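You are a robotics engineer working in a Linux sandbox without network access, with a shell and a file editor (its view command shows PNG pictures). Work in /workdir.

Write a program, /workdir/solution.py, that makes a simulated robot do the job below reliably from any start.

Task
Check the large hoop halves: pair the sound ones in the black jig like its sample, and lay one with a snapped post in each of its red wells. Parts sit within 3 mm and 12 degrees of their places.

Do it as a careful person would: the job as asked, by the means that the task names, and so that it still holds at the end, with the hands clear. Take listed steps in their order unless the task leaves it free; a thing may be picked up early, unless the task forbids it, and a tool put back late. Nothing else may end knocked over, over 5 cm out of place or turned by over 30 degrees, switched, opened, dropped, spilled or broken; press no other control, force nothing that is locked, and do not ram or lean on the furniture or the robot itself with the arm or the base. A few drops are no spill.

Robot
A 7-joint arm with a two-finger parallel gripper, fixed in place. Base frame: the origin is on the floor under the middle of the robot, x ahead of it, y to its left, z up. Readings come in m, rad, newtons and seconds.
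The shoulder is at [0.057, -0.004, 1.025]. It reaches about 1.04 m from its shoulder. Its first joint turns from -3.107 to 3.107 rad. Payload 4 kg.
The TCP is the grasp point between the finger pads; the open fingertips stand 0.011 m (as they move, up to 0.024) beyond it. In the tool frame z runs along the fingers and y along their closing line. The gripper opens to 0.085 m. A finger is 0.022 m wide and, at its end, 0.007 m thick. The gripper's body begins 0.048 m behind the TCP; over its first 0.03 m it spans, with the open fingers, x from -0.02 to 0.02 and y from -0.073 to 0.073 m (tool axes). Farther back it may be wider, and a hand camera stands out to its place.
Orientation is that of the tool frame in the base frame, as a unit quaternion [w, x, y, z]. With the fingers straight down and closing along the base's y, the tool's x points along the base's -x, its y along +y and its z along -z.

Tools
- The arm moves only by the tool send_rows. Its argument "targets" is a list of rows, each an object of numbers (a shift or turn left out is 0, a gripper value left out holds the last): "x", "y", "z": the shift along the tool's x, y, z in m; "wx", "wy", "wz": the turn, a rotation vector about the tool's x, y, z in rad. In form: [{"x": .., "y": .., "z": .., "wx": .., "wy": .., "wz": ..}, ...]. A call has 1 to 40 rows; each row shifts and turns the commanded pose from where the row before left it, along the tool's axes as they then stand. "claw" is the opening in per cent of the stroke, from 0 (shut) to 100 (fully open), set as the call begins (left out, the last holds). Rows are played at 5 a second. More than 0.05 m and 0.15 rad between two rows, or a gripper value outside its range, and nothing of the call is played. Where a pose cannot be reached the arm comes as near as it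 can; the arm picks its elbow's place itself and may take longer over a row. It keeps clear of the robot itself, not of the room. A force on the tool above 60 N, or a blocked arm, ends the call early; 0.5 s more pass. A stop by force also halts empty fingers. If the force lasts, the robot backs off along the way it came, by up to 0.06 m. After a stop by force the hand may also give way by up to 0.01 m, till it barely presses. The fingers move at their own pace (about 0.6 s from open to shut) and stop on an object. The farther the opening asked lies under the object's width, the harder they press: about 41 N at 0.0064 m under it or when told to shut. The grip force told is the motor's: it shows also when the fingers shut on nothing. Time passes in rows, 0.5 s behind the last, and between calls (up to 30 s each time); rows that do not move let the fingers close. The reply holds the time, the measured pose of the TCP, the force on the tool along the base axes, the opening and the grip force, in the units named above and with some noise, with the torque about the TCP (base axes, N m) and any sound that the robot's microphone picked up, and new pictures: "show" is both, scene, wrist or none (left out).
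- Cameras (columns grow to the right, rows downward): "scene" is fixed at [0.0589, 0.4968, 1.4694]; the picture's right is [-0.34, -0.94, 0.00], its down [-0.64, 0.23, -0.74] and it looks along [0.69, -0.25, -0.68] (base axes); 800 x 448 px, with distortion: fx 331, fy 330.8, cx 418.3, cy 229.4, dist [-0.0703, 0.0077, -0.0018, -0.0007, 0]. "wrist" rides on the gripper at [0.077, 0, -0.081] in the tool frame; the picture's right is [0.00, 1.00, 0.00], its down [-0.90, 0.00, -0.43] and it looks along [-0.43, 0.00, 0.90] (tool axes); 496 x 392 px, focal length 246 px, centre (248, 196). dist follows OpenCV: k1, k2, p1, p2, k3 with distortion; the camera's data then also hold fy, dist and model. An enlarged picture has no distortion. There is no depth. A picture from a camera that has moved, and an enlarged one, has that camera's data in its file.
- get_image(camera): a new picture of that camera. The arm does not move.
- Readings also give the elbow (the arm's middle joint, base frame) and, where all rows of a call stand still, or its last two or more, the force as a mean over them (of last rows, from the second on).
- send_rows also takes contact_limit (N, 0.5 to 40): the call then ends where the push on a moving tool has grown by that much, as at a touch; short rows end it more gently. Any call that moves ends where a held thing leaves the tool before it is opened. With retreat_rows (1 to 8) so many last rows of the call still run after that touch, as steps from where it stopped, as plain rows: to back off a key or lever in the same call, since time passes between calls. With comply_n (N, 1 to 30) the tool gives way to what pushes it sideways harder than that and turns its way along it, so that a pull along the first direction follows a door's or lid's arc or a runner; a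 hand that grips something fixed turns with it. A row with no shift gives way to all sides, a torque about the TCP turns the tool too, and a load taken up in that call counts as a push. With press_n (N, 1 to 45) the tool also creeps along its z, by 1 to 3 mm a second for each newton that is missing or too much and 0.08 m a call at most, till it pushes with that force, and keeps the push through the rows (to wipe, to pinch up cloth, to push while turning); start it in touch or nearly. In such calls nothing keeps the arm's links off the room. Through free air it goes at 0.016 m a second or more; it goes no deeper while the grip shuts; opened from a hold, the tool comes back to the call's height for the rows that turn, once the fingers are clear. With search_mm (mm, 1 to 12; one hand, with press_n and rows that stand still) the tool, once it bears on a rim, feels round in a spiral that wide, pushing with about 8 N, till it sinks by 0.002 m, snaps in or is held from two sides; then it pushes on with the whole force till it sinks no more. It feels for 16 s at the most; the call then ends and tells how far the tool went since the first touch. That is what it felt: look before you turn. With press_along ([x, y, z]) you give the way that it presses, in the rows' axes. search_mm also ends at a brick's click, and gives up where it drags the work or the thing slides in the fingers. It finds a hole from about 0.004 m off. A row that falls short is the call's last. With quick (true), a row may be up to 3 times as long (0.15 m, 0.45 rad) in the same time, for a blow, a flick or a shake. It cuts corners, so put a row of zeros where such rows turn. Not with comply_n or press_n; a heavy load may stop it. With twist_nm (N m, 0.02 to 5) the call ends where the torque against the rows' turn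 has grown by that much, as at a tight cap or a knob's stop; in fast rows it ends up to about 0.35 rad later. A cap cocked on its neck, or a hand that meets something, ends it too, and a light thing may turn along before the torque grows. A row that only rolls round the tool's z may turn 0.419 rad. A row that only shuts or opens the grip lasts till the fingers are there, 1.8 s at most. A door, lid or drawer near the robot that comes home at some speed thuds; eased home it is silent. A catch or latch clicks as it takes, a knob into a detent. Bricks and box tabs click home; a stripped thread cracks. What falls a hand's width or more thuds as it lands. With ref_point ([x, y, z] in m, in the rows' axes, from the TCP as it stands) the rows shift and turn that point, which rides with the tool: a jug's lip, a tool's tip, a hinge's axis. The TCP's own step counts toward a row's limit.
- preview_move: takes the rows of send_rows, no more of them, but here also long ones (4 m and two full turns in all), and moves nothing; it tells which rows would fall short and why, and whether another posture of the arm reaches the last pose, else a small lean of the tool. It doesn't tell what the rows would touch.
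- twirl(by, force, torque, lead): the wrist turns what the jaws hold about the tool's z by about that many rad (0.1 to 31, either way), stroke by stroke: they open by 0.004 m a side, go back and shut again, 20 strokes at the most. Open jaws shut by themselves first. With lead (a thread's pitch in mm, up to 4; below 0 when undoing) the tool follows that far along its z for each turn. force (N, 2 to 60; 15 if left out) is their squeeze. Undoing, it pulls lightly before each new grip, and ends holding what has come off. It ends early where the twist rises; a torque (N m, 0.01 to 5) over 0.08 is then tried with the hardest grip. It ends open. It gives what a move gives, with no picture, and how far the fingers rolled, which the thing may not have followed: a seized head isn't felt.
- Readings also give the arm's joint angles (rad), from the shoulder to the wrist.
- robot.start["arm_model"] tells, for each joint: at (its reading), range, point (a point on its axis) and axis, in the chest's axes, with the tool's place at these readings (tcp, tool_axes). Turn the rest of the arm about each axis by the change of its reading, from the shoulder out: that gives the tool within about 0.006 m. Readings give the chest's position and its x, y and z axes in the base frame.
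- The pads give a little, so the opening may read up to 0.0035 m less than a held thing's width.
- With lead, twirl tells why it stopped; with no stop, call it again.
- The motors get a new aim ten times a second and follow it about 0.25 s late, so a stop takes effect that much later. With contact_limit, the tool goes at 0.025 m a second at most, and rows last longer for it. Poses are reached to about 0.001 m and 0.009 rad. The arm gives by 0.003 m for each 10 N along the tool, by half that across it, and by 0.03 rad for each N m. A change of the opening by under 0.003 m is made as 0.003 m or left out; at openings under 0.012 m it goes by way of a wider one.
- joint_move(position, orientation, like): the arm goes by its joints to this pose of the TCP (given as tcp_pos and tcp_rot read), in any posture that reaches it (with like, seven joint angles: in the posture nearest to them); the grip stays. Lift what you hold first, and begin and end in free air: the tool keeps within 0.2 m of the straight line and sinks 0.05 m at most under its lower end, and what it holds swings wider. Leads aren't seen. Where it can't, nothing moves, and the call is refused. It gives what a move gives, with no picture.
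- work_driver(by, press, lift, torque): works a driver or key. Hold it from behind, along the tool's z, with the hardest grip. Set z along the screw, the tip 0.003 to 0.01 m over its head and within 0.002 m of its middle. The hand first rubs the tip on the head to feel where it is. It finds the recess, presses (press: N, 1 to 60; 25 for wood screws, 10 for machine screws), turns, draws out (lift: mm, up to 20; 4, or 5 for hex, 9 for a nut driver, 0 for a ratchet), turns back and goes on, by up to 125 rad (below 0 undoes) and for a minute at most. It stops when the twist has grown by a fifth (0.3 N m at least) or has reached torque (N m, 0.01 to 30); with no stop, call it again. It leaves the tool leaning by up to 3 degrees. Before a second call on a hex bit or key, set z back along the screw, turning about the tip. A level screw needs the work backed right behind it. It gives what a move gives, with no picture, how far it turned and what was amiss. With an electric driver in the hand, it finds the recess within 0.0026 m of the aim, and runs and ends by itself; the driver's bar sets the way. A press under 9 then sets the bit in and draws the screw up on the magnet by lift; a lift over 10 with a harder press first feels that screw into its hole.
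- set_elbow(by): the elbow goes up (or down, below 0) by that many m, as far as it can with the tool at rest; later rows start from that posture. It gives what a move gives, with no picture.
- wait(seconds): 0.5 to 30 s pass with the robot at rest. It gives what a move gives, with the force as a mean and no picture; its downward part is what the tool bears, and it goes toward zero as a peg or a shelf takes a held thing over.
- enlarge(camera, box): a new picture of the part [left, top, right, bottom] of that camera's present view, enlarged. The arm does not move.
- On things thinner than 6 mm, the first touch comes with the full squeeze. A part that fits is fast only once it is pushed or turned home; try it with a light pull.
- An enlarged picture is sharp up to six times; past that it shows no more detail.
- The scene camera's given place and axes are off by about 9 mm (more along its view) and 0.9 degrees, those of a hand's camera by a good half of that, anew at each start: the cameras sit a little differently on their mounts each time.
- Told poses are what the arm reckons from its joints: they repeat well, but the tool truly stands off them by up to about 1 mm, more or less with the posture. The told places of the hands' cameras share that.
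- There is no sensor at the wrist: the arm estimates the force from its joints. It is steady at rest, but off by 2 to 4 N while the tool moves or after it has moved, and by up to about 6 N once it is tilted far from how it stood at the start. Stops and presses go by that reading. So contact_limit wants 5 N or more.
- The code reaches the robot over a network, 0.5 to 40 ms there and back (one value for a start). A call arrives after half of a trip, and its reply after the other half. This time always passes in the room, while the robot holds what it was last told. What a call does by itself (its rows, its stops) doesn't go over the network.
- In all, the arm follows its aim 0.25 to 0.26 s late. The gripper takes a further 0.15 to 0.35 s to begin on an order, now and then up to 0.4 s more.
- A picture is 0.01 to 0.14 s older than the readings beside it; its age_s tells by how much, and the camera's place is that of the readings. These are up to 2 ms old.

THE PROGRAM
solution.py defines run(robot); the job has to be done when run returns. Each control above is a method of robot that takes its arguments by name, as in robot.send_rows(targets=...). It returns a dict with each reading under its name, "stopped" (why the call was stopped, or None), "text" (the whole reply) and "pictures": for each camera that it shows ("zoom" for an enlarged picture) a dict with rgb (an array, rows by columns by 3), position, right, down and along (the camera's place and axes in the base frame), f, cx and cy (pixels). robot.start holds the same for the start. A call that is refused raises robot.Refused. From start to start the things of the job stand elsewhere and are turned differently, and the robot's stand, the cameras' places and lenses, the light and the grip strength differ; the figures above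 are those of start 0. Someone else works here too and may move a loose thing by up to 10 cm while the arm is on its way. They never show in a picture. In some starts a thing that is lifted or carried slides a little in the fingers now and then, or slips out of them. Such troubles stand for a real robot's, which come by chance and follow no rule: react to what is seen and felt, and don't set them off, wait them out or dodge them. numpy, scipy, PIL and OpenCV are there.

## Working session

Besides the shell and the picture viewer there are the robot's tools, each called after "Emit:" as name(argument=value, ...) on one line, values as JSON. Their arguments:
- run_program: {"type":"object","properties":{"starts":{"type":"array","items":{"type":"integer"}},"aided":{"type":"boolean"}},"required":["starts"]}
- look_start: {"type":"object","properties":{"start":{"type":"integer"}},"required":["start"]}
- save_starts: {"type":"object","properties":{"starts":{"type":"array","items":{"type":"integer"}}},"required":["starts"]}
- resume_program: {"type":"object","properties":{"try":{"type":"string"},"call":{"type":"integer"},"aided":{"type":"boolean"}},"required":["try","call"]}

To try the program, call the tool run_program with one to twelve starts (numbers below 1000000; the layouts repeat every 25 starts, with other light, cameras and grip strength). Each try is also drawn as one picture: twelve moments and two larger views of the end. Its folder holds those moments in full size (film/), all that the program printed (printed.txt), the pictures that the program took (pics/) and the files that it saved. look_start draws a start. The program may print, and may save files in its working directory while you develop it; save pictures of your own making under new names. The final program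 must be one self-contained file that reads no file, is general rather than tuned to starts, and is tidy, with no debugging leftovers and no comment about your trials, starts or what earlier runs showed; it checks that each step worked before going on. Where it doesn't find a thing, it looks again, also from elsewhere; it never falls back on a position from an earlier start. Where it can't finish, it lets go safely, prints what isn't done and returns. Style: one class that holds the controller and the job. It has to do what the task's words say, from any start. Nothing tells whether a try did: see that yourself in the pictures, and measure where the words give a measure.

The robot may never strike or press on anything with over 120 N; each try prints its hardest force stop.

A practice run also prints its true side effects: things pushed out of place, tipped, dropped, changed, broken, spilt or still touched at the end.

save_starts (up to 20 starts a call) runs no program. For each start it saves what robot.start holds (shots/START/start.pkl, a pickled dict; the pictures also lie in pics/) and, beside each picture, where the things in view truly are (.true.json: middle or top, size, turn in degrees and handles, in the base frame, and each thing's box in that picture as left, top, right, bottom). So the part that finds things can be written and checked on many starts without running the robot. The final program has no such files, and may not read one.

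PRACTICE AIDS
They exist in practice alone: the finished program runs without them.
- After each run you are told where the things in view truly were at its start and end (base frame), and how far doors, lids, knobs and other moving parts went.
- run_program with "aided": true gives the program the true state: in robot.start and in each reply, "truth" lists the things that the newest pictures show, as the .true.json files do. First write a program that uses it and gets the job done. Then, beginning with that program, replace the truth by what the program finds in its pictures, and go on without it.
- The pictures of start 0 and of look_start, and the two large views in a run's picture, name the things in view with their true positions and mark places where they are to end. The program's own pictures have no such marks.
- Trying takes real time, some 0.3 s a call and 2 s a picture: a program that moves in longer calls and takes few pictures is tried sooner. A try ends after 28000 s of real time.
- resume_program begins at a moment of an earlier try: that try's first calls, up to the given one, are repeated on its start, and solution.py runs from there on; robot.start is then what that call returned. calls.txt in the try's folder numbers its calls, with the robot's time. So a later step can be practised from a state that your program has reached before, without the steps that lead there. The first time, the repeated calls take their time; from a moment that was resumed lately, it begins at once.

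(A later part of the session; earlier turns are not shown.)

Emit:
run_program(starts=[27,32,33,34,36,38], aided=true)

```text
start 27: the program ran to its end; ended at 2141 s after 1367 calls; force stops 0; side effects: none; picture: runs/022_start27/film.png
truly, at the start (base frame, m): black pairing jig middle [0.675, -0.05, 0.767], turned -90.0 degrees; post half middle [0.559, 0.058, 0.764], turned -125.0 degrees; beaded catch half middle [0.601, 0.14, 0.764], turned 96.0 degrees; post half middle [0.669, 0.175, 0.764], turned -68.0 degrees; broken hoop half middle [0.509, 0.066, 0.764], turned -180.0 degrees; beaded catch half middle [0.64, 0.294, 0.764], turned -104.0 degrees; post half middle [0.583, 0.221, 0.764], turned 1.0 degrees; beaded catch half middle [0.683, 0.121, 0.764], turned 70.0 degrees; post half middle [0.564, -0.026, 0.764], turned 60.0 degrees; beaded catch half middle [0.581, -0.213, 0.764], turned 163.0 degrees; post half middle [0.504, -0.242, 0.764], turned -113.0 degrees; beaded catch half middle [0.685, -0.369, 0.764], turned -2.0 degrees; post half middle [0.838, -0.249, 0.764], turned 41.0 degrees; beaded catch half middle [0.5, -0.076, 0.764], turned -176.0 degrees; broken hoop half middle [0.627, -0.274, 0.764], turned -39.0 degrees; post half middle [0.646, -0.419, 0.764], turned -157.0 degrees
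truly, at the end (base frame, m): black pairing jig middle [0.675, -0.049, 0.767], turned -90.0 degrees; post half middle [0.693, 0.008, 0.77], turned -92.0 degrees; beaded catch half middle [0.692, -0.054, 0.77], turned -91.0 degrees; post half middle [0.646, 0.058, 0.77], turned -91.0 degrees; broken hoop half middle [0.695, -0.155, 0.771], turned -91.0 degrees; beaded catch half middle [0.645, 0.046, 0.77], turned -90.0 degrees; post half middle [0.694, -0.042, 0.77], turned -92.0 degrees; beaded catch half middle [0.645, -0.054, 0.77], turned -90.0 degrees; post half middle [0.646, -0.042, 0.77], turned -92.0 degrees; beaded catch half middle [0.693, -0.104, 0.77], turned -89.0 degrees; post half middle [0.693, -0.092, 0.77], turned -91.0 degrees; beaded catch half middle [0.644, -0.004, 0.77], turned -91.0 degrees; post half middle [0.646, -0.092, 0.77], turned -92.0 degrees; beaded catch half middle [0.692, -0.004, 0.77], turned -90.0 degrees; broken hoop half middle [0.645, -0.155, 0.771], turned -92.0 degrees; post half middle [0.645, 0.008, 0.77], turned -92.0 degrees
All halves are in place.

start 32: the program ran to its end; ended at 1958 s after 1273 calls; force stops 0; side effects: none; picture: runs/022_start32/film.png
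truly, at the start (base frame, m): black pairing jig middle [0.371, 0.513, 0.767], turned -45.0 degrees; post half middle [0.621, 0.486, 0.764], turned -85.0 degrees; beaded catch half middle [0.133, 0.645, 0.764], turned -139.0 degrees; post half middle [0.103, 0.528, 0.764], turned -47.0 degrees; broken hoop half middle [0.247, 0.472, 0.764], turned 118.0 degrees; beaded catch half middle [0.227, 0.407, 0.764], turned -21.0 degrees; post half middle [0.057, 0.686, 0.764], turned 20.0 degrees; beaded catch half middle [0.195, 0.614, 0.764], turned -138.0 degrees; post half middle [0.191, 0.689, 0.764], turned -102.0 degrees; beaded catch half middle [0.484, 0.242, 0.764], turned -67.0 degrees; post half middle [0.168, 0.574, 0.764], turned 75.0 degrees; beaded catch half middle [0.554, 0.313, 0.764], turned -33.0 degrees; post half middle [0.323, 0.329, 0.764], turned -88.0 degrees; beaded catch half middle [0.534, 0.379, 0.764], turned -24.0 degrees; broken hoop half middle [0.469, 0.319, 0.764], turned 93.0 degrees; post half middle [0.596, 0.391, 0.764], turned 28.0 degrees
truly, at the end (base frame, m): black pairing jig middle [0.372, 0.514, 0.767], turned -45.0 degrees; post half middle [0.382, 0.463, 0.77], turned -45.0 degrees; post half middle [0.344, 0.567, 0.77], turned -47.0 degrees; beaded catch half middle [0.387, 0.523, 0.77], turned -45.0 degrees; post half middle [0.311, 0.533, 0.77], turned -46.0 degrees; beaded catch half middle [0.353, 0.489, 0.77], turned -45.0 degrees; post half middle [0.346, 0.498, 0.77], turned -46.0 degrees; beaded catch half middle [0.284, 0.559, 0.77], turned -45.0 degrees; post half middle [0.416, 0.497, 0.77], turned -47.0 degrees; post half middle [0.38, 0.532, 0.77], turned -46.0 degrees; beaded catch half middle [0.319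, 0.524, 0.77], turned -45.0 degrees; post half middle [0.275, 0.569, 0.77], turned -46.0 degrees; beaded catch half middle [0.352, 0.558, 0.77], turned -45.0 degrees; magnifying glass middle [0.371, 0.682, 0.769], turned 150.0 degrees; broken parts tray middle [0.527, 0.548, 0.77], turned 131.0 degrees; lid middle [0.23, 0.838, 0.811], turned 139.0 degrees
All halves are in place.

start 33: the program ran to its end; ended at 2366 s after 1562 calls; force stops 0; side effects: none; picture: runs/022_start33/film.png
truly, at the start (base frame, m): black pairing jig middle [0.725, 0.05, 0.767], turned -90.0 degrees; post half middle [0.547, -0.097, 0.764], turned -93.0 degrees; beaded catch half middle [0.623, 0.142, 0.764], turned 79.0 degrees; post half middle [0.558, 0.166, 0.764], turned -129.0 degrees; broken hoop half middle [0.641, 0.276, 0.764], turned -52.0 degrees; beaded catch half middle [0.726, 0.34, 0.764], turned -44.0 degrees; post half middle [0.564, 0.351, 0.764], turned -82.0 degrees; beaded catch half middle [0.628, 0.362, 0.764], turned 5.0 degrees; post half middle [0.734, 0.276, 0.764], turned 40.0 degrees; beaded catch half middle [0.603, -0.008, 0.764], turned 176.0 degrees; post half middle [0.568, 0.048, 0.764], turned -50.0 degrees; beaded catch half middle [0.887, -0.16, 0.764], turned -141.0 degrees; post half middle [0.709, -0.127, 0.764], turned 39.0 degrees; beaded catch half middle [0.636, -0.147, 0.764], turned 119.0 degrees; broken hoop half middle [0.809, -0.327, 0.764], turned -126.0 degrees; post half middle [0.719, -0.229, 0.764], turned -7.0 degrees
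truly, at the end (base frame, m): black pairing jig middle [0.732, 0.053, 0.767], turned -87.0 degrees; post half middle [0.7, 0.109, 0.77], turned -90.0 degrees; beaded catch half middle [0.75, 0.049, 0.77], turned -88.0 degrees; post half middle [0.75, 0.061, 0.77], turned -88.0 degrees; broken hoop half middle [0.757, -0.051, 0.771], turned -89.0 degrees; beaded catch half middle [0.7, 0.097, 0.77], turned -88.0 degrees; post half middle [0.752, 0.012, 0.77], turned -88.0 degrees; beaded catch half middle [0.753, -0.001, 0.77], turned -87.0 degrees; post half middle [0.705, 0.009, 0.77], turned -89.0 degrees; beaded catch half middle [0.747, 0.099, 0.77], turned -87.0 degrees; post half middle [0.748, 0.111, 0.77], turned -90.0 degrees; beaded catch half middle [0.705, -0.003, 0.77], turned -87.0 degrees; post half middle [0.702, 0.059, 0.77], turned -91.0 degrees; beaded catch half middle [0.697, 0.147, 0.77], turned -89.0 degrees; broken hoop half middle [0.708, -0.053, 0.771], turned -88.0 degrees; post half middle [0.698, 0.16, 0.77], turned -90.0 degrees
All halves are in place.

start 34: the program ran to its end; ended at 1417 s after 1010 calls; force stops 0; side effects: none; picture: runs/022_start34/film.png
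truly, at the start (base frame, m): black pairing jig middle [0.675, 0.05, 0.767], turned -90.0 degrees; post half middle [0.519, 0.244, 0.764], turned 85.0 degrees; beaded catch half middle [0.55, 0.152, 0.764], turned 40.0 degrees; post half middle [0.562, 0.297, 0.764], turned -158.0 degrees; broken hoop half middle [0.523, 0.365, 0.764], turned 116.0 degrees; beaded catch half middle [0.571, 0.219, 0.764], turned -163.0 degrees; post half middle [0.638, 0.253, 0.764], turned -77.0 degrees; beaded catch half middle [0.699, 0.405, 0.764], turned 147.0 degrees; post half middle [0.678, 0.353, 0.764], turned 14.0 degrees; beaded catch half middle [0.579, -0.22, 0.764], turned -116.0 degrees; post half middle [0.52, -0.057, 0.764], turned -16.0 degrees; beaded catch half middle [0.518, -0.147, 0.764], turned -147.0 degrees; post half middle [0.653, -0.188, 0.764], turned 174.0 degrees; beaded catch half middle [0.846, -0.155, 0.764], turned -106.0 degrees; broken hoop half middle [0.633, -0.301, 0.764], turned 141.0 degrees; post half middle [0.52, 0.049, 0.764], turned -12.0 degrees
truly, at the end (base frame, m): black pairing jig middle [0.675, 0.05, 0.767], turned -90.0 degrees; post half middle [0.694, 0.057, 0.77], turned -91.0 degrees; beaded catch half middle [0.693, 0.046, 0.77], turned -89.0 degrees; post half middle [0.694, 0.008, 0.77], turned -91.0 degrees; post half middle [0.645, 0.108, 0.77], turned -91.0 degrees; beaded catch half middle [0.645, 0.046, 0.77], turned -90.0 degrees; beaded catch half middle [0.645, 0.096, 0.77], turned -90.0 degrees; post half middle [0.646, 0.057, 0.77], turned -91.0 degrees; beaded catch half middle [0.693, 0.096, 0.77], turned -90.0 degrees; post half middle [0.645, 0.157, 0.77], turned -91.0 degrees; broken hoop half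 middle [0.645, -0.056, 0.771], turned -91.0 degrees; post half middle [0.693, 0.108, 0.77], turned -92.0 degrees; beaded catch half middle [0.645, 0.146, 0.77], turned -89.0 degrees; magnifying glass middle [0.795, 0.17, 0.769], turned 105.0 degrees; broken parts tray middle [0.81, -0.035, 0.77], turned 86.0 degrees; lid middle [0.805, 0.38, 0.811], turned 94.0 degrees
All halves are in place.

start 36: the program ran to its end; ended at 1811 s after 1143 calls; force stops 0; side effects: none; picture: runs/022_start36/film.png
truly, at the start (base frame, m): black pairing jig middle [0.675, -0.05, 0.767], turned -90.0 degrees; post half middle [0.512, 0.225, 0.764], turned 120.0 degrees; beaded catch half middle [0.65, 0.143, 0.764], turned 69.0 degrees; post half middle [0.546, 0.066, 0.764], turned -46.0 degrees; broken hoop half middle [0.547, 0.14, 0.764], turned -117.0 degrees; beaded catch half middle [0.556, -0.008, 0.764], turned -176.0 degrees; post half middle [0.627, 0.324, 0.764], turned -147.0 degrees; beaded catch half middle [0.568, -0.101, 0.764], turned 122.0 degrees; post half middle [0.697, 0.257, 0.764], turned -17.0 degrees; beaded catch half middle [0.552, -0.356, 0.764], turned -117.0 degrees; post half middle [0.579, -0.187, 0.764], turned -162.0 degrees; beaded catch half middle [0.712, -0.371, 0.764], turned 111.0 degrees; post half middle [0.767, -0.313, 0.764], turned 44.0 degrees; beaded catch half middle [0.502, -0.15, 0.764], turned 177.0 degrees; broken hoop half middle [0.842, -0.242, 0.764], turned 69.0 degrees; post half middle [0.575, -0.282, 0.764], turned -169.0 degrees
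truly, at the end (base frame, m): black pairing jig middle [0.677, -0.077, 0.767], turned -90.0 degrees; post half middle [0.695, -0.119, 0.77], turned -91.0 degrees; beaded catch half middle [0.647, 0.018, 0.77], turned -91.0 degrees; post half middle [0.695, -0.02, 0.77], turned -92.0 degrees; broken hoop half middle [0.697, -0.182, 0.771], turned -91.0 degrees; beaded catch half middle [0.695, -0.081, 0.77], turned -91.0 degrees; post half middle [0.647, -0.019, 0.77], turned -91.0 degrees; beaded catch half middle [0.695, -0.131, 0.77], turned -90.0 degrees; post half middle [0.647, -0.07, 0.77], turned -91.0 degrees; beaded catch half middle [0.646, -0.031, 0.77], turned -91.0 degrees; post half middle [0.695, -0.069, 0.77], turned -91.0 degrees; beaded catch half middle [0.647, -0.131, 0.77], turned -91.0 degrees; post half middle [0.648, -0.12, 0.77], turned -92.0 degrees; beaded catch half middle [0.694, -0.031, 0.77], turned -90.0 degrees; broken hoop half middle [0.648, -0.181, 0.771], turned -90.0 degrees; post half middle [0.648, 0.03, 0.77], turned -92.0 degrees
All halves are in place.

start 38: the program ran to its end; ended at 1747 s after 1101 calls; force stops 0; side effects: none; picture: runs/022_start38/film.png
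truly, at the start (base frame, m): black pairing jig middle [0.675, -0.05, 0.767], turned -90.0 degrees; post half middle [0.553, -0.259, 0.764], turned 131.0 degrees; beaded catch half middle [0.559, -0.016, 0.764], turned -35.0 degrees; post half middle [0.582, 0.175, 0.764], turned 29.0 degrees; broken hoop half middle [0.567, 0.229, 0.764], turned -148.0 degrees; beaded catch half middle [0.644, 0.252, 0.764], turned -46.0 degrees; post half middle [0.524, 0.144, 0.764], turned 28.0 degrees; beaded catch half middle [0.584, 0.118, 0.764], turned -137.0 degrees; post half middle [0.511, 0.005, 0.764], turned 27.0 degrees; beaded catch half middle [0.705, 0.239, 0.764], turned -79.0 degrees; post half middle [0.513, -0.171, 0.764], turned 86.0 degrees; beaded catch half middle [0.611, -0.309, 0.764], turned -140.0 degrees; post half middle [0.673, -0.358, 0.764], turned -140.0 degrees; beaded catch half middle [0.611, -0.228, 0.764], turned 41.0 degrees; broken hoop half middle [0.758, -0.225, 0.764], turned 175.0 degrees; post half middle [0.568, -0.111, 0.764], turned -135.0 degrees
truly, at the end (base frame, m): black pairing jig middle [0.674, -0.051, 0.767], turned -90.0 degrees; post half middle [0.693, -0.093, 0.77], turned -91.0 degrees; beaded catch half middle [0.692, -0.006, 0.77], turned -90.0 degrees; post half middle [0.646, 0.056, 0.77], turned -92.0 degrees; broken hoop half middle [0.694, -0.156, 0.771], turned -91.0 degrees; beaded catch half middle [0.644, -0.005, 0.77], turned -90.0 degrees; post half middle [0.693, 0.007, 0.77], turned -92.0 degrees; beaded catch half middle [0.692, -0.055, 0.77], turned -89.0 degrees; post half middle [0.644, -0.044, 0.77], turned -90.0 degrees; beaded catch half middle [0.644, -0.055, 0.77], turned -89.0 degrees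; post half middle [0.645, 0.007, 0.77], turned -90.0 degrees; beaded catch half middle [0.645, 0.045, 0.77], turned -90.0 degrees; post half middle [0.645, -0.093, 0.77], turned -91.0 degrees; beaded catch half middle [0.693, -0.105, 0.77], turned -90.0 degrees; broken hoop half middle [0.645, -0.156, 0.771], turned -90.0 degrees; post half middle [0.693, -0.043, 0.77], turned -91.0 degrees
All halves are in place.
```

```bash
cd /workdir && ls && wc -l src/*.py && cat build.sh && cat ev.sh && cat src/a_vision.py
```

```text
an.py
build.sh
cal0.py
dbg.py
ev.sh
explore_base.py
geo.py
geo2.py
keep_v1.py
lay.py
lg.py
mont.py
pics
runs
shots
solution.py
src
src_v1
src_v2
src_v3
st.py
st2.py
start0
t1.py
t10.py
t11.py
t12.py
t13.py
t14.py
t15.py
t16.py
t17.py
t18.py
t19.py
t2.py
t20.py
t21.py
t22.py
t3.py
t4.py
t5.py
t6.py
t7.py
t8.py
t9.py
  538 src/a_vision.py
  648 src/b_job.py
   13 src/x1.py
   17 src/x2.py
   16 src/x3.py
   11 src/x4.py
   68 src/x_base.py
  100 src/x_exp1.py
  113 src/x_exp2.py
  102 src/z_dev.py
 1626 total
cd /workdir
if [ "$1" = final ]; then cat src/a_vision.py src/b_job.py > solution.py; else cat src/a_vision.py src/b_job.py src/z_dev.py $1 > solution.py; fi
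python3 -c "import solution"
for d in /workdir/runs/$(printf %03d $1)_start${2:-*}; do echo "== $d"; f=$d/dev.txt; [ -f $f ] || f=$d/printed.txt; grep -E 'calib|SURVEY|GRIP|LOOK|FAIL|INSERT|EMPTY|JIGMOVED|!!|lost \{|Trace|Error|Stopped|Not done|All halves' $f | sed -E "s/open \[[^]]*\]//" | cut -c1-${W:-190} | head -n ${N:-22}; done
"""Sort the large hoop halves: sound pairs into the jig's nests, broken ones into its wells.

Lengths are in metres and angles in radians.  The jig's frame has its origin on the table
under the plate's middle, x towards the wells and y towards the labels.  A half's frame is
that of the nest it would sit in: origin under the hoop's centre, knuckle at -y, post at +y.
"""
import itertools
from collections import Counter, namedtuple
from contextlib import suppress

import cv2
import numpy as np
from scipy.ndimage import binary_opening, distance_transform_edt, map_coordinates
from scipy.optimize import least_squares
from scipy.spatial.transform import Rotation

MM = 0.001
UP = np.array([0.0, 0.0, 1.0])

# The jig.
PLATE = np.array([133, 61]) * MM
FLOOR, RIM, WELL_RIM = 6 * MM, 8.5 * MM, 10.5 * MM
NESTS = np.array([(x, y, 0) for y in (19, -29) for x in (-102, -52, -2, 48)]) * MM + FLOOR * UP
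BOSS, GROOVE, COLLAR = 10.25 * MM, 17.15 * MM, 19.9 * MM    # radii of a nest's three walls
STOPS = NESTS + [-0.85 * MM, 13.75 * MM, RIM - FLOOR]
STOP_AREA = 61 * MM ** 2
WELLS = np.array([(104, 19.5, 0), (104, -29.5, 0)]) * MM + FLOOR * UP

# The halves.  Angles along the hoop count from the knuckle.
RING, HEIGHT, KNUCKLE = 14 * MM, 7.5 * MM, 2.58 * MM
SIDE = {"post": -1, "broken": -1, "catch": 1}
WALL_FROM = np.radians(13.4)
WALL_TO = {-1: np.radians(145.5), 1: np.radians(152.4)}
WALL_TOP = {-1: HEIGHT, 1: 6.9 * MM}
KNUCKLE_TOP = {-1: 3.45 * MM, 1: HEIGHT}
POST_TO, POST_TOP = np.radians(202), 4.0 * MM
MIDDLE = np.array([7.5 * MM, -2 * MM, HEIGHT / 2])

# The hand.  Its frame is the tool's, moved out to the fingertips.
TIP, STROKE, PAD = 24 * MM, 85.3 * MM, 11 * MM
FINGERS_DOWN = np.diag([1.0, -1.0, -1.0])
TOUCH = 8.0
CLEAR_HEIGHT, CARRY_HEIGHT, HOVER = 80 * MM, 28 * MM, 20 * MM
SURROUNDINGS = 70 * MM

View = namedtuple("View", "rgb pos rot f centre")
Frame = namedtuple("Frame", "pos rot")
# A half's lie is flat, upturned or standing (on edge).
Half = namedtuple("Half", "kind pos rot score lie", defaults=(np.eye(3), 0, "flat"))
Grip = namedtuple("Grip", "pos rot opening shut cost")

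# Where the halves belong, in the order of work: each catch's knuckle lies over its post half's.
PLACES = [Half(kind, nest) for nest in NESTS[1:] for kind in ("post", "catch")]
PLACES += [Half("broken", well + [8 * MM, 2 * MM, 0]) for well in WELLS]
SAMPLE = [Half(kind, NESTS[0]) for kind in ("post", "catch")]


# ---------------------------------------------------------------- geometry

def wrap(angle):
    return (angle + np.pi) % (2 * np.pi) - np.pi


def about_z(angle):
    c, s = np.cos(angle), np.sin(angle)
    return np.array([[c, -s, 0], [s, c, 0], [0, 0, 1]])


def turn(vector):
    return cv2.Rodrigues(np.asarray(vector, float))[0]


def bearing(vector):
    return np.arctan2(vector[1], vector[0])


def yaw_of(thing):
    return bearing(thing.rot[:, 1]) - np.pi / 2


def lean_of(thing):
    return np.arccos(np.clip(thing.rot[2, 2], -1, 1))


def to_world(frame, points):
    return frame.pos + np.asarray(points) @ frame.rot.T


def to_local(frame, points):
    return (np.asarray(points) - frame.pos) @ frame.rot


def placed(frame, thing):
    """A thing given in this frame, as it stands in the room."""
    return thing._replace(pos=to_world(frame, thing.pos), rot=frame.rot @ thing.rot)


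def relative(frame, thing):
    """A thing in the room, as it stands in this frame."""
    return thing._replace(pos=to_local(frame, thing.pos), rot=frame.rot.T @ thing.rot)


def raised(thing, height):
    return thing._replace(pos=thing.pos + height * UP)


def flat_distance(a, b):
    return np.linalg.norm((np.asarray(a) - b)[..., :2], axis=-1)


def radial(side, angles):
    """Unit vectors from the hoop's centre to these angles along a half."""
    return np.stack([side * np.sin(angles), -np.cos(angles), np.zeros_like(angles)], -1)


def wall(side, share):
    """Outward directions and half thickness of the wall at these shares of its length."""
    out = radial(side, WALL_FROM + (WALL_TO[side] - WALL_FROM) * share)
    return out, (1.53 + 0.66 * np.sin(np.pi * share))[:, None] * MM


def knuckle_rim(side, angles):
    out = np.stack([side * np.cos(angles), np.sin(angles), np.zeros_like(angles)], -1)
    return out * KNUCKLE + [0, -RING, KNUCKLE_TOP[side]], out


def outline(side):
    """Points on the edges of a half's upper faces, and their outward normals."""
    out, thick = wall(side, np.linspace(0.03, 0.97, 22))
    points, normals = [out * (RING + thick), out * (RING - thick)], [out, -out]
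    across = RING + np.linspace(-0.8, 0.8, 6)[:, None] * MM
    for end, facing in [(WALL_TO[side], 1)] + [(WALL_FROM, -1)] * (side < 0):
        points.append(across * radial(side, end))
        normals.append(np.tile(radial(side, end + facing * np.pi / 2), (6, 1)))
    rim, rim_out = knuckle_rim(side, np.radians(np.linspace(65, 295, 14)))
    return np.vstack([np.vstack(points) + WALL_TOP[side] * UP, rim]), np.vstack(normals + [rim_out])


def middle(half):
    return to_world(half, MIDDLE * [SIDE[half.kind], 1, 1])


def standing_half(point, rot):
    """A half of unknown kind on edge at this point, along y, to be laid down towards x."""
    return Half("catch", point - rot @ (MIDDLE * [1, 1, 0]), rot, lie="standing")


def on_jig(jig, half):
    return bool(np.all(abs(to_local(jig, middle(half))[:2]) < PLATE + 5 * MM))


def fits_place(half, place):
    """Whether a half lies at this place and, in a nest, wholly within the groove."""
    out, thick = wall(SIDE[half.kind], np.linspace(0, 1, 15))
    radii = flat_distance(to_world(half, out * RING), place.pos)[:, None]
    overlap = max((radii + thick - GROOVE).max(), (BOSS - radii + thick).max())
    return (flat_distance(middle(half), middle(place)) < 2.4 * MM
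            and abs(wrap(yaw_of(half))) < np.radians(9)
            and (place.kind == "broken" or overlap < 0.6 * MM))


# ---------------------------------------------------------------- pictures

def make_view(picture, mount):
    """A picture with its camera's place corrected by the mount's shift and turn."""
    rot = np.array([picture["right"], picture["down"], picture["along"]]).T
    return View(np.asarray(picture["rgb"]), picture["position"] + rot @ mount[:3],
                rot @ turn(mount[3:]), picture["f"],
                np.array([picture["cx"], picture["cy"]]) - 0.5)


def project(view, points):
    local = to_local(view, points)
    return local[..., :2] / np.maximum(local[..., 2:], MM) * view.f + view.centre


def unproject(view, pixels, height):
    flat = (np.asarray(pixels, float) - view.centre) / view.f
    rays = np.concatenate([flat, np.ones_like(flat[..., :1])], -1) @ view.rot.T
    return view.pos + rays * (height - view.pos[2]) / np.minimum(rays[..., 2:], -0.01)


def sample(view, image, points):
    """Values of a one-channel image at points in the room; nan outside the picture."""
    pixels = project(view, points)
    return map_coordinates(image, [pixels[..., 1], pixels[..., 0]], order=1, cval=np.nan)


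def pixel_size(view, point):
    return to_local(view, point)[2] / view.f


def whiteness(view):
    """Low on the table, the jig, the stops and the wells; high on a half's upper face."""
    return cv2.GaussianBlur(view.rgb.astype(np.float32), (0, 0), 0.6).min(2)


def unexplained(view, jig, halves):
    """The whiteness, with these halves and the jig's wells, stops and labels painted out."""
    white = whiteness(view)
    mask = (view.rgb[..., 2] < 0.66 * view.rgb[..., 0]).astype(np.uint8)
    labels = [(x, y, FLOOR) for x in (-PLATE[0], PLATE[0]) for y in (42 * MM, PLATE[1])]
    pieces = [to_world(jig, labels)]
    for half in halves:
        end = POST_TO if half.kind == "post" else WALL_TO[1]
        out = radial(SIDE[half.kind], np.linspace(-0.25, end + 0.1, 14))
        ring = np.stack([out * (RING + across) + height * UP
                         for across in (-3 * MM, 3 * MM) for height in (2 * MM, HEIGHT)], 1)
        pieces += list(to_world(half, np.concatenate([ring[:-1], ring[1:]], 1)))
    for piece in pieces:
        cv2.fillConvexPoly(mask, cv2.convexHull(np.round(project(view, piece)).astype(np.int32)), 1)
    return np.where(cv2.dilate(mask, None), np.float32(np.percentile(white, 30)), white)


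def yellow_spots(view):
    """Centres and pixel areas of the yellow patches that lie wholly in the picture."""
    red, green, blue = view.rgb.astype(np.float32).transpose(2, 0, 1)
    yellow = (np.minimum(red, green) - blue > 0.22 * red + 8) & (red > 0.9 * green)
    bridge = np.ones((5, 5))
    yellow = cv2.morphologyEx(yellow.astype(np.uint8), cv2.MORPH_CLOSE, bridge)
    count, labels, boxes, _ = cv2.connectedComponentsWithStats(yellow)
    spots = []
    for label in range(1, count):
        left, top, width, height, area = boxes[label]
        if area < 4 or min(left, top, red.shape[1] - left - width, red.shape[0] - top - height) < 3:
            continue
        window = np.s_[top - 1:top + height + 1, left - 1:left + width + 1]
        patch = labels[window] == label
        level = red[window] / np.percentile(red[window][patch], 80)
        weight = np.clip((level - 0.62) / 0.16, 0, 1) * cv2.dilate(patch.astype(np.uint8), None)
        moments = cv2.moments(weight)
        spots.append([left - 1 + moments["m10"] / moments["m00"],
                      top - 1 + moments["m01"] / moments["m00"], moments["m00"]])
    spots = np.reshape(spots, (-1, 3))
    return spots[:, :2], spots[:, 2]


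def find_jig(view):
    """The jig's frame, from the grid of yellow stops with the red wells at its end."""
    pixels, _ = yellow_spots(view)
    rays = unproject(view, pixels, view.pos[2] - 1) - view.pos
    seen, model = rays[:, 0] + 1j * rays[:, 1], STOPS[:, 0] + 1j * STOPS[:, 1]
    rgb = view.rgb.astype(np.float32)
    redness = rgb[..., 0] / (rgb[..., 1] + 10)
    best, best_count = None, 4
    for a in range(len(seen)):
        for b, m in itertools.product(np.argsort(abs(seen - seen[a]))[1:5], (0, 1, 2, 4, 5, 6)):
            scale = (model[m + 1] - model[m]) / (seen[b] - seen[a])
            misses = abs((seen - seen[a]) * scale + model[m] - model[:, None])
            hit = misses.min(1) < 6 * MM
            if hit.sum() <= best_count or not 0.1 < abs(scale) < 0.9:
                continue
            scale, shift = np.polyfit(seen[misses.argmin(1)[hit]], model[hit], 1)
            origin = -shift / scale * abs(scale)
            jig = Frame(view.pos + [origin.real, origin.imag, -abs(scale) - RIM],
                        about_z(-np.angle(scale)))
            corners = WELLS[:, None] + np.array([(-1, -1, 0), (1, 1, 0), (1, -1, 0)]) * 16 * MM
            if np.sum(sample(view, redness, to_world(jig, corners)) > 1.25) >= 3:
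                best, best_count = jig, hit.sum()
    return best


def match_stops(view, jig, reach):
    """Indices and pixels of the stops that show whole, within reach of their places."""
    pixels, areas = yellow_spots(view)
    places = unproject(view, pixels, jig.pos[2] + RIM)
    depths = to_local(view, places)[:, 2]
    sizes = areas * depths ** 3 / view.f ** 2 / (view.pos[2] - jig.pos[2] - RIM) / STOP_AREA
    misses = flat_distance(places[:, None], to_world(jig, STOPS))
    good = (misses.min(1) < reach) & (abs(np.log(sizes)) < 0.15 + 30 * reach)
    return misses.argmin(1)[good], pixels[good]


def fit_mount(pictures, mount, jig):
    """The camera mount and jig frame that fit the stops in all pictures, and the misses."""
    def unpack(x):
        return x[:6], Frame(x[6:9], about_z(x[9]))

    def misses(x):
        mount, jig = unpack(x)
        parts = []
        for picture, (stops, pixels) in zip(pictures, matches):
            places = unproject(make_view(picture, mount), pixels, jig.pos[2] + RIM)
            parts.append((places - to_world(jig, STOPS[stops]))[:, :2].ravel())
        return np.concatenate(parts)

    spread = np.array([0.005, 0.005, 0.012, 0.008, 0.008, 0.008])
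    x = np.r_[mount, jig.pos, yaw_of(jig)]
    for reach in (20 * MM, 4 * MM, 1.2 * MM):
        mount, jig = unpack(x)
        matches = [match_stops(make_view(picture, mount), jig, reach) for picture in pictures]
        x = least_squares(lambda x: np.r_[misses(x) / (0.3 * MM), x[:6] / spread], x,
                          loss="soft_l1", x_scale=MM).x
    return *unpack(x), misses(x)


def track_jig(view, table):
    """The jig's frame on a table of known height, or None if it doesn't show."""
    def misses(x):
        return (places - to_world(unpack(x), STOPS[stops]))[:, :2].ravel() / (0.25 * MM)

    def unpack(x):
        return Frame(np.r_[x[:2], table], about_z(x[2]))

    rough = find_jig(view)
    if rough is None:
        return None
    x = np.r_[unproject(view, project(view, rough.pos), table)[:2], yaw_of(rough)]
    stops, pixels = match_stops(view, unpack(x), 6 * MM)
    if len(stops) < 3:
        return None
    places = unproject(view, pixels, table + RIM)
    return unpack(least_squares(misses, x, loss="soft_l1", x_scale=MM).x)


def align_nests(view, jig):
    """The jig's frame, shifted onto the nests' dark walls in a close view, or None."""
    out = radial(1, np.linspace(0, 2 * np.pi, 48, endpoint=False))
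    points, normals = [], []
    for nest in to_world(jig, NESTS):
        for radius, facing in ((BOSS, 1), (GROOVE, -1), (COLLAR, 1)):
            foot = nest + radius * out
            shows = facing * ((view.pos - foot) * out).sum(1) > 0.02
            points += [foot + (RIM - FLOOR) * UP, foot[shows]]
            normals += [facing * out, -facing * out[shows]]
    points, normals = np.vstack(points), np.vstack(normals)
    grey = cv2.GaussianBlur(view.rgb.astype(np.float32).max(2), (0, 0), 1.0)
    grey = np.log(np.minimum(grey, np.percentile(grey, 60)) + 8)
    seen = np.isfinite(sample(view, grey, points))
    shifts = ground_grid(np.zeros(3), 1.8 * MM, 0.12 * MM).reshape(-1, 1, 3)
    lit, dark = (sample(view, grey, shifts + (points + side * 0.2 * MM * normals)[seen])
                 for side in (-1, 1))
    scores = np.nansum(np.tanh(4 * (lit - dark)), 1)
    return Frame(jig.pos + shifts[scores.argmax(), 0], jig.rot) if scores.max() > 20 else None


def ground_grid(centre, half_size, step):
    line = np.arange(-round(half_size / step), round(half_size / step) + 1) * step
    x, y = np.meshgrid(line, line)
    return centre + np.stack([x, y, np.zeros_like(x)], -1)


def spot_arcs(view, white, centre, half_size):
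    """The middles of the bright arcs of a half's size in a square of the table."""
    step, radius = 1.25 * MM, 16
    grid = ground_grid(centre + HEIGHT * UP, half_size + radius * step, step)
    patch = np.nan_to_num(sample(view, white, grid))
    out, thick = wall(1, np.linspace(0, 1, 16))
    shape = np.vstack([out * (RING + thick), (out * (RING - thick))[::-1]]) - MIDDLE
    likeness = 0
    for yaw in np.radians(np.arange(0, 360, 15)):
        mask = np.zeros((2 * radius + 1, 2 * radius + 1), np.uint8)
        corners = ((shape @ about_z(yaw).T)[:, :2] / step + radius) * 16
        cv2.fillPoly(mask, [np.round(corners).astype(np.int32)], 1, shift=4)
        halo = cv2.dilate(mask, None, iterations=3) - mask
        inner, outer, power = (
            cv2.filter2D(image, -1, (part / part.sum()).astype(np.float32))
            for image, part in ((patch, mask), (patch, halo), (patch ** 2, halo)))
        unrest = np.sqrt(np.maximum(power - outer ** 2, 0))
        likeness = np.maximum(likeness, (inner - outer) / (unrest + 12))
    inside = np.s_[radius:-radius, radius:-radius]
    peaks = (likeness > 1.2) & (likeness == cv2.dilate(likeness, np.ones((21, 21))))
    return grid[inside][peaks[inside]] - HEIGHT / 2 * UP


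def spot_lumps(view, white, centre, half_size):
    """The bright patches of a half's length in a square of the table, as halves on edge."""
    step = 0.8 * MM
    grid = ground_grid(centre + RIM * UP, half_size, step)
    patch = np.nan_to_num(sample(view, white, grid), nan=255)
    patch = cv2.morphologyEx(patch, cv2.MORPH_CLOSE, np.ones((5, 5)))
    bright = (cv2.morphologyEx(patch, cv2.MORPH_TOPHAT, np.ones((21, 21))) > 45).astype(np.uint8)
    contours, lumps = [], []
    for mask in (bright, cv2.morphologyEx(bright, cv2.MORPH_CLOSE, np.ones((17, 17)))):
        contours += cv2.findContours(mask, cv2.RETR_LIST, cv2.CHAIN_APPROX_SIMPLE)[0]
    for contour in contours:
        corners = cv2.boxPoints(cv2.minAreaRect(contour)) * step + grid[0, 0, :2]
        short, long = sorted(np.diff(corners[:3], axis=0), key=np.linalg.norm)
        if 20 * MM < np.hypot(*long) < 42 * MM and 4 * MM < np.hypot(*short) < 22 * MM:
            lumps.append(standing_half(np.r_[corners.mean(0), centre[2]], about_z(bearing(short))))
    return lumps


def guess_halves(view, white, near, reach):
    """For either hand of half, the flat pose round this point that looks most like it."""
    step, radius = 0.5 * MM, 19 * MM
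    top = near + HEIGHT / 2 * UP
    patch = sample(view, white, ground_grid(top, radius + reach, step))
    if np.isnan(patch).mean() > 0.8:
        return []
    patch = np.nan_to_num(patch, nan=np.nanmedian(patch)).astype(np.float32)
    slope = (top - view.pos) / (view.pos[2] - top[2])
    size = 2 * round(radius / step) + 1
    guesses = []
    for kind in ("broken", "catch"):
        side = SIDE[kind]
        out, thick = wall(side, np.linspace(0, 1, 16))
        shapes = [np.vstack([out * (RING + thick), (out * (RING - thick))[::-1]]) + HEIGHT * UP,
                  knuckle_rim(side, np.linspace(0, 2 * np.pi, 12))[0]]
        offset = middle(Half(kind, np.zeros(3)))
        options = []
        for yaw in np.radians(np.arange(0, 360, 5)):
            rot, mask = about_z(yaw), np.zeros((size, size), np.uint8)
            for shape in shapes:
                flat = (shape - offset) @ rot.T + np.outer(shape[:, 2] - HEIGHT, slope)
                corners = np.round((flat[:, :2] + radius) / step * 16).astype(np.int32)
                cv2.fillPoly(mask, [corners], 1, shift=4)
            halo = cv2.dilate(mask, None, iterations=3) - mask
            pattern = (mask / mask.sum() - halo / halo.sum()).astype(np.float32)
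            _, score, _, at = cv2.minMaxLoc(cv2.matchTemplate(patch, pattern, cv2.TM_CCORR))
            shift = np.r_[np.array(at) * step - reach, 0]
            options.append(Half(kind, near + shift - rot @ offset, rot, score))
        guesses.append(max(options, key=lambda half: half.score))
    return guesses


def bright_edges(view, white, points, normals, span):
    """Where, along each normal, a bright face ends; and whether there is such an edge."""
    steps = np.linspace(-span, span, 31)
    lines = sample(view, white, points[:, None] + normals[:, None] * steps[:, None])
    inside = np.isfinite(lines).all(1)
    lines = np.nan_to_num(lines)
    darkest = 15 + lines[:, 15:].argmin(1)
    low = lines[np.arange(len(lines)), darkest][:, None]
    lines = np.where(np.arange(31) > darkest[:, None], low, lines) - low
    contrast = lines.max(1)
    bright = np.clip(4 * lines / (contrast[:, None] + 1e-6) - 1.5, 0, 1)
    reach = np.maximum.accumulate(bright[:, ::-1], 1).sum(1) - 15.5
    found = inside & (contrast > max(20, 0.45 * np.percentile(contrast, 75)))
    return points + normals * (reach * span / 15)[:, None], found


def fit_half(view, white, guess, loose=False):
    """Fit a half's outline to the picture; if loose, its height and lean may change too.

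    The score is the share of the outline that lies on an edge.
    """
    points, normals = outline(SIDE[guess.kind])
    pixel = pixel_size(view, guess.pos)
    noise = 0.06 * MM + 0.3 * pixel
    pivot = middle(guess)
    spread = np.r_[5 * MM, 5 * MM, 1.5 * MM if loose else 1e-6, [0.1 if loose else 1e-5] * 2,
                   0.5, 0.3 * pixel]

    def moved(x):
        rot = turn(x[3:6])
        return guess._replace(pos=pivot + x[:3] + rot @ (guess.pos - pivot), rot=rot @ guess.rot)

    def misses(x):
        half = moved(x)
        eye = to_local(half, view.pos)
        rays = to_local(half, edges) - eye
        on_face = eye + rays * ((points[:, 2] - eye[2]) / rays[:, 2])[:, None]
        return (((on_face - points) * normals).sum(1) - x[6])[found] / noise

    x = np.zeros(7)
    for span in (2.0 * MM, 1.3 * MM, 0.7 * MM, 0.5 * MM):
        half = moved(x)
        edges, found = bright_edges(view, white, to_world(half, points), normals @ half.rot.T,
                                    span + 1.5 * pixel)
        x = spread * least_squares(lambda y: np.r_[misses(y * spread), np.repeat(y / 3, 9)],
                                   x / spread, loss="cauchy", max_nfev=15).x
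    return moved(x)._replace(score=np.sum(abs(misses(x)) < 2) / len(points))


def post_shows(view, white, half):
    """The share of the post's outer stretch along which a thin bright wire is seen."""
    out = radial(-1, np.linspace(np.radians(166), POST_TO - 0.07, 12))
    radii = RING + np.linspace(-2.4, 2.4, 25) * MM
    lines = sample(view, white, to_world(half, out[:, None] * radii[:, None] + POST_TOP * UP))
    ground = np.maximum(lines[:, :9].min(1), lines[:, -9:].min(1))
    spine = wall(-1, np.linspace(0.1, 0.9, 9))[0] * RING + HEIGHT * UP
    face = sample(view, white, to_world(half, spine))
    return np.mean(lines[:, 8:17].max(1) - ground > 0.25 * (np.median(face) - np.median(ground)))


def kind_of(view, white, half):
    if half.kind == "catch":
        return "catch"
    return "post" if post_shows(view, white, half) > 0.4 else "broken"


def underside_shows(view, half):
    """Near 0 for a half that lies right way up, near 1 for an upturned one.

    Upturned, it has the shape of the other hand of half, but its own length.
    """
    side = SIDE[half.kind]
    angles = np.array([-KNUCKLE / RING, WALL_TO[side], WALL_TO[side]])
    ends = (radial(side, angles) * (RING + np.array([[0], [-MM], [MM]]))
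            + np.outer([KNUCKLE_TOP[side], WALL_TOP[side], WALL_TOP[side]], UP))
    ends = to_world(half, ends)
    onward = radial(side, angles + np.sign(angles) * np.pi / 2) @ half.rot.T
    edges, found = bright_edges(view, whiteness(view), ends, onward, 2.8 * MM)
    knuckle, *tip = np.where(found, ((edges - ends) * onward).sum(1), np.inf)
    excess = (knuckle + min(tip)) / RING
    return excess / (WALL_TO[-side] - WALL_TO[side]) if np.isfinite(excess) else 0


def read_half(view, novel, near, reach, loose):
    """The half whose middle lies within reach of this point, with its kind, or None."""
    white = whiteness(view)
    fits = [fit_half(view, white, guess, loose) for guess in guess_halves(view, novel, near, reach)]
    half = max(fits, key=lambda half: half.score, default=None)
    if half is None or half.score < 0.6:
        return None
    return half._replace(kind=kind_of(view, white, half))


def clearance_maps(view, half, jig):
    """Round a half, the distances to any other thing and to bulky things beside the jig."""
    def distances(mask):
        if not mask.any():
            return np.full(mask.shape, SURROUNDINGS)
        return MM * (distance_transform_edt(~mask) - distance_transform_edt(mask))

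    grid = ground_grid(middle(half) + 2 * MM * UP, SURROUNDINGS, MM)
    smooth = cv2.GaussianBlur(view.rgb.astype(np.float32) + 1, (0, 0), 1.5)
    red, green, blue = (sample(view, smooth[..., channel], grid) for channel in range(3))
    on_plate = (abs(to_local(jig, grid)[..., :2]) < PLATE + 3 * MM).all(-1)
    things = red / green > 0.82
    bulky = binary_opening(things & ~on_plate, np.ones((11, 11)))
    if on_jig(jig, half):
        white = np.minimum(red, blue)
        things = np.where(on_plate, white > 1.8 * np.nanmedian(white[on_plate]), things)
    own = to_local(half, grid)
    itself = (flat_distance(own, 0) < RING + 4.5 * MM) & (own[..., 0] * SIDE[half.kind] > -8 * MM)
    if half.lie == "standing":
        itself = flat_distance(grid, middle(half)) < 21 * MM
    return distances(binary_opening(things & ~itself, np.ones((2, 2)))), distances(bulky)


def is_bare(view, point, radius):
    """Whether nothing but table shows within this radius of a point."""
    grid = ground_grid(point, radius, MM)
    smooth = cv2.GaussianBlur(view.rgb.astype(np.float32) + 1, (0, 0), 1.5)
    things = sample(view, smooth[..., 0] / smooth[..., 1], grid) > 0.82
    return np.sum(things & (flat_distance(grid, point) < radius)) < 8
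```

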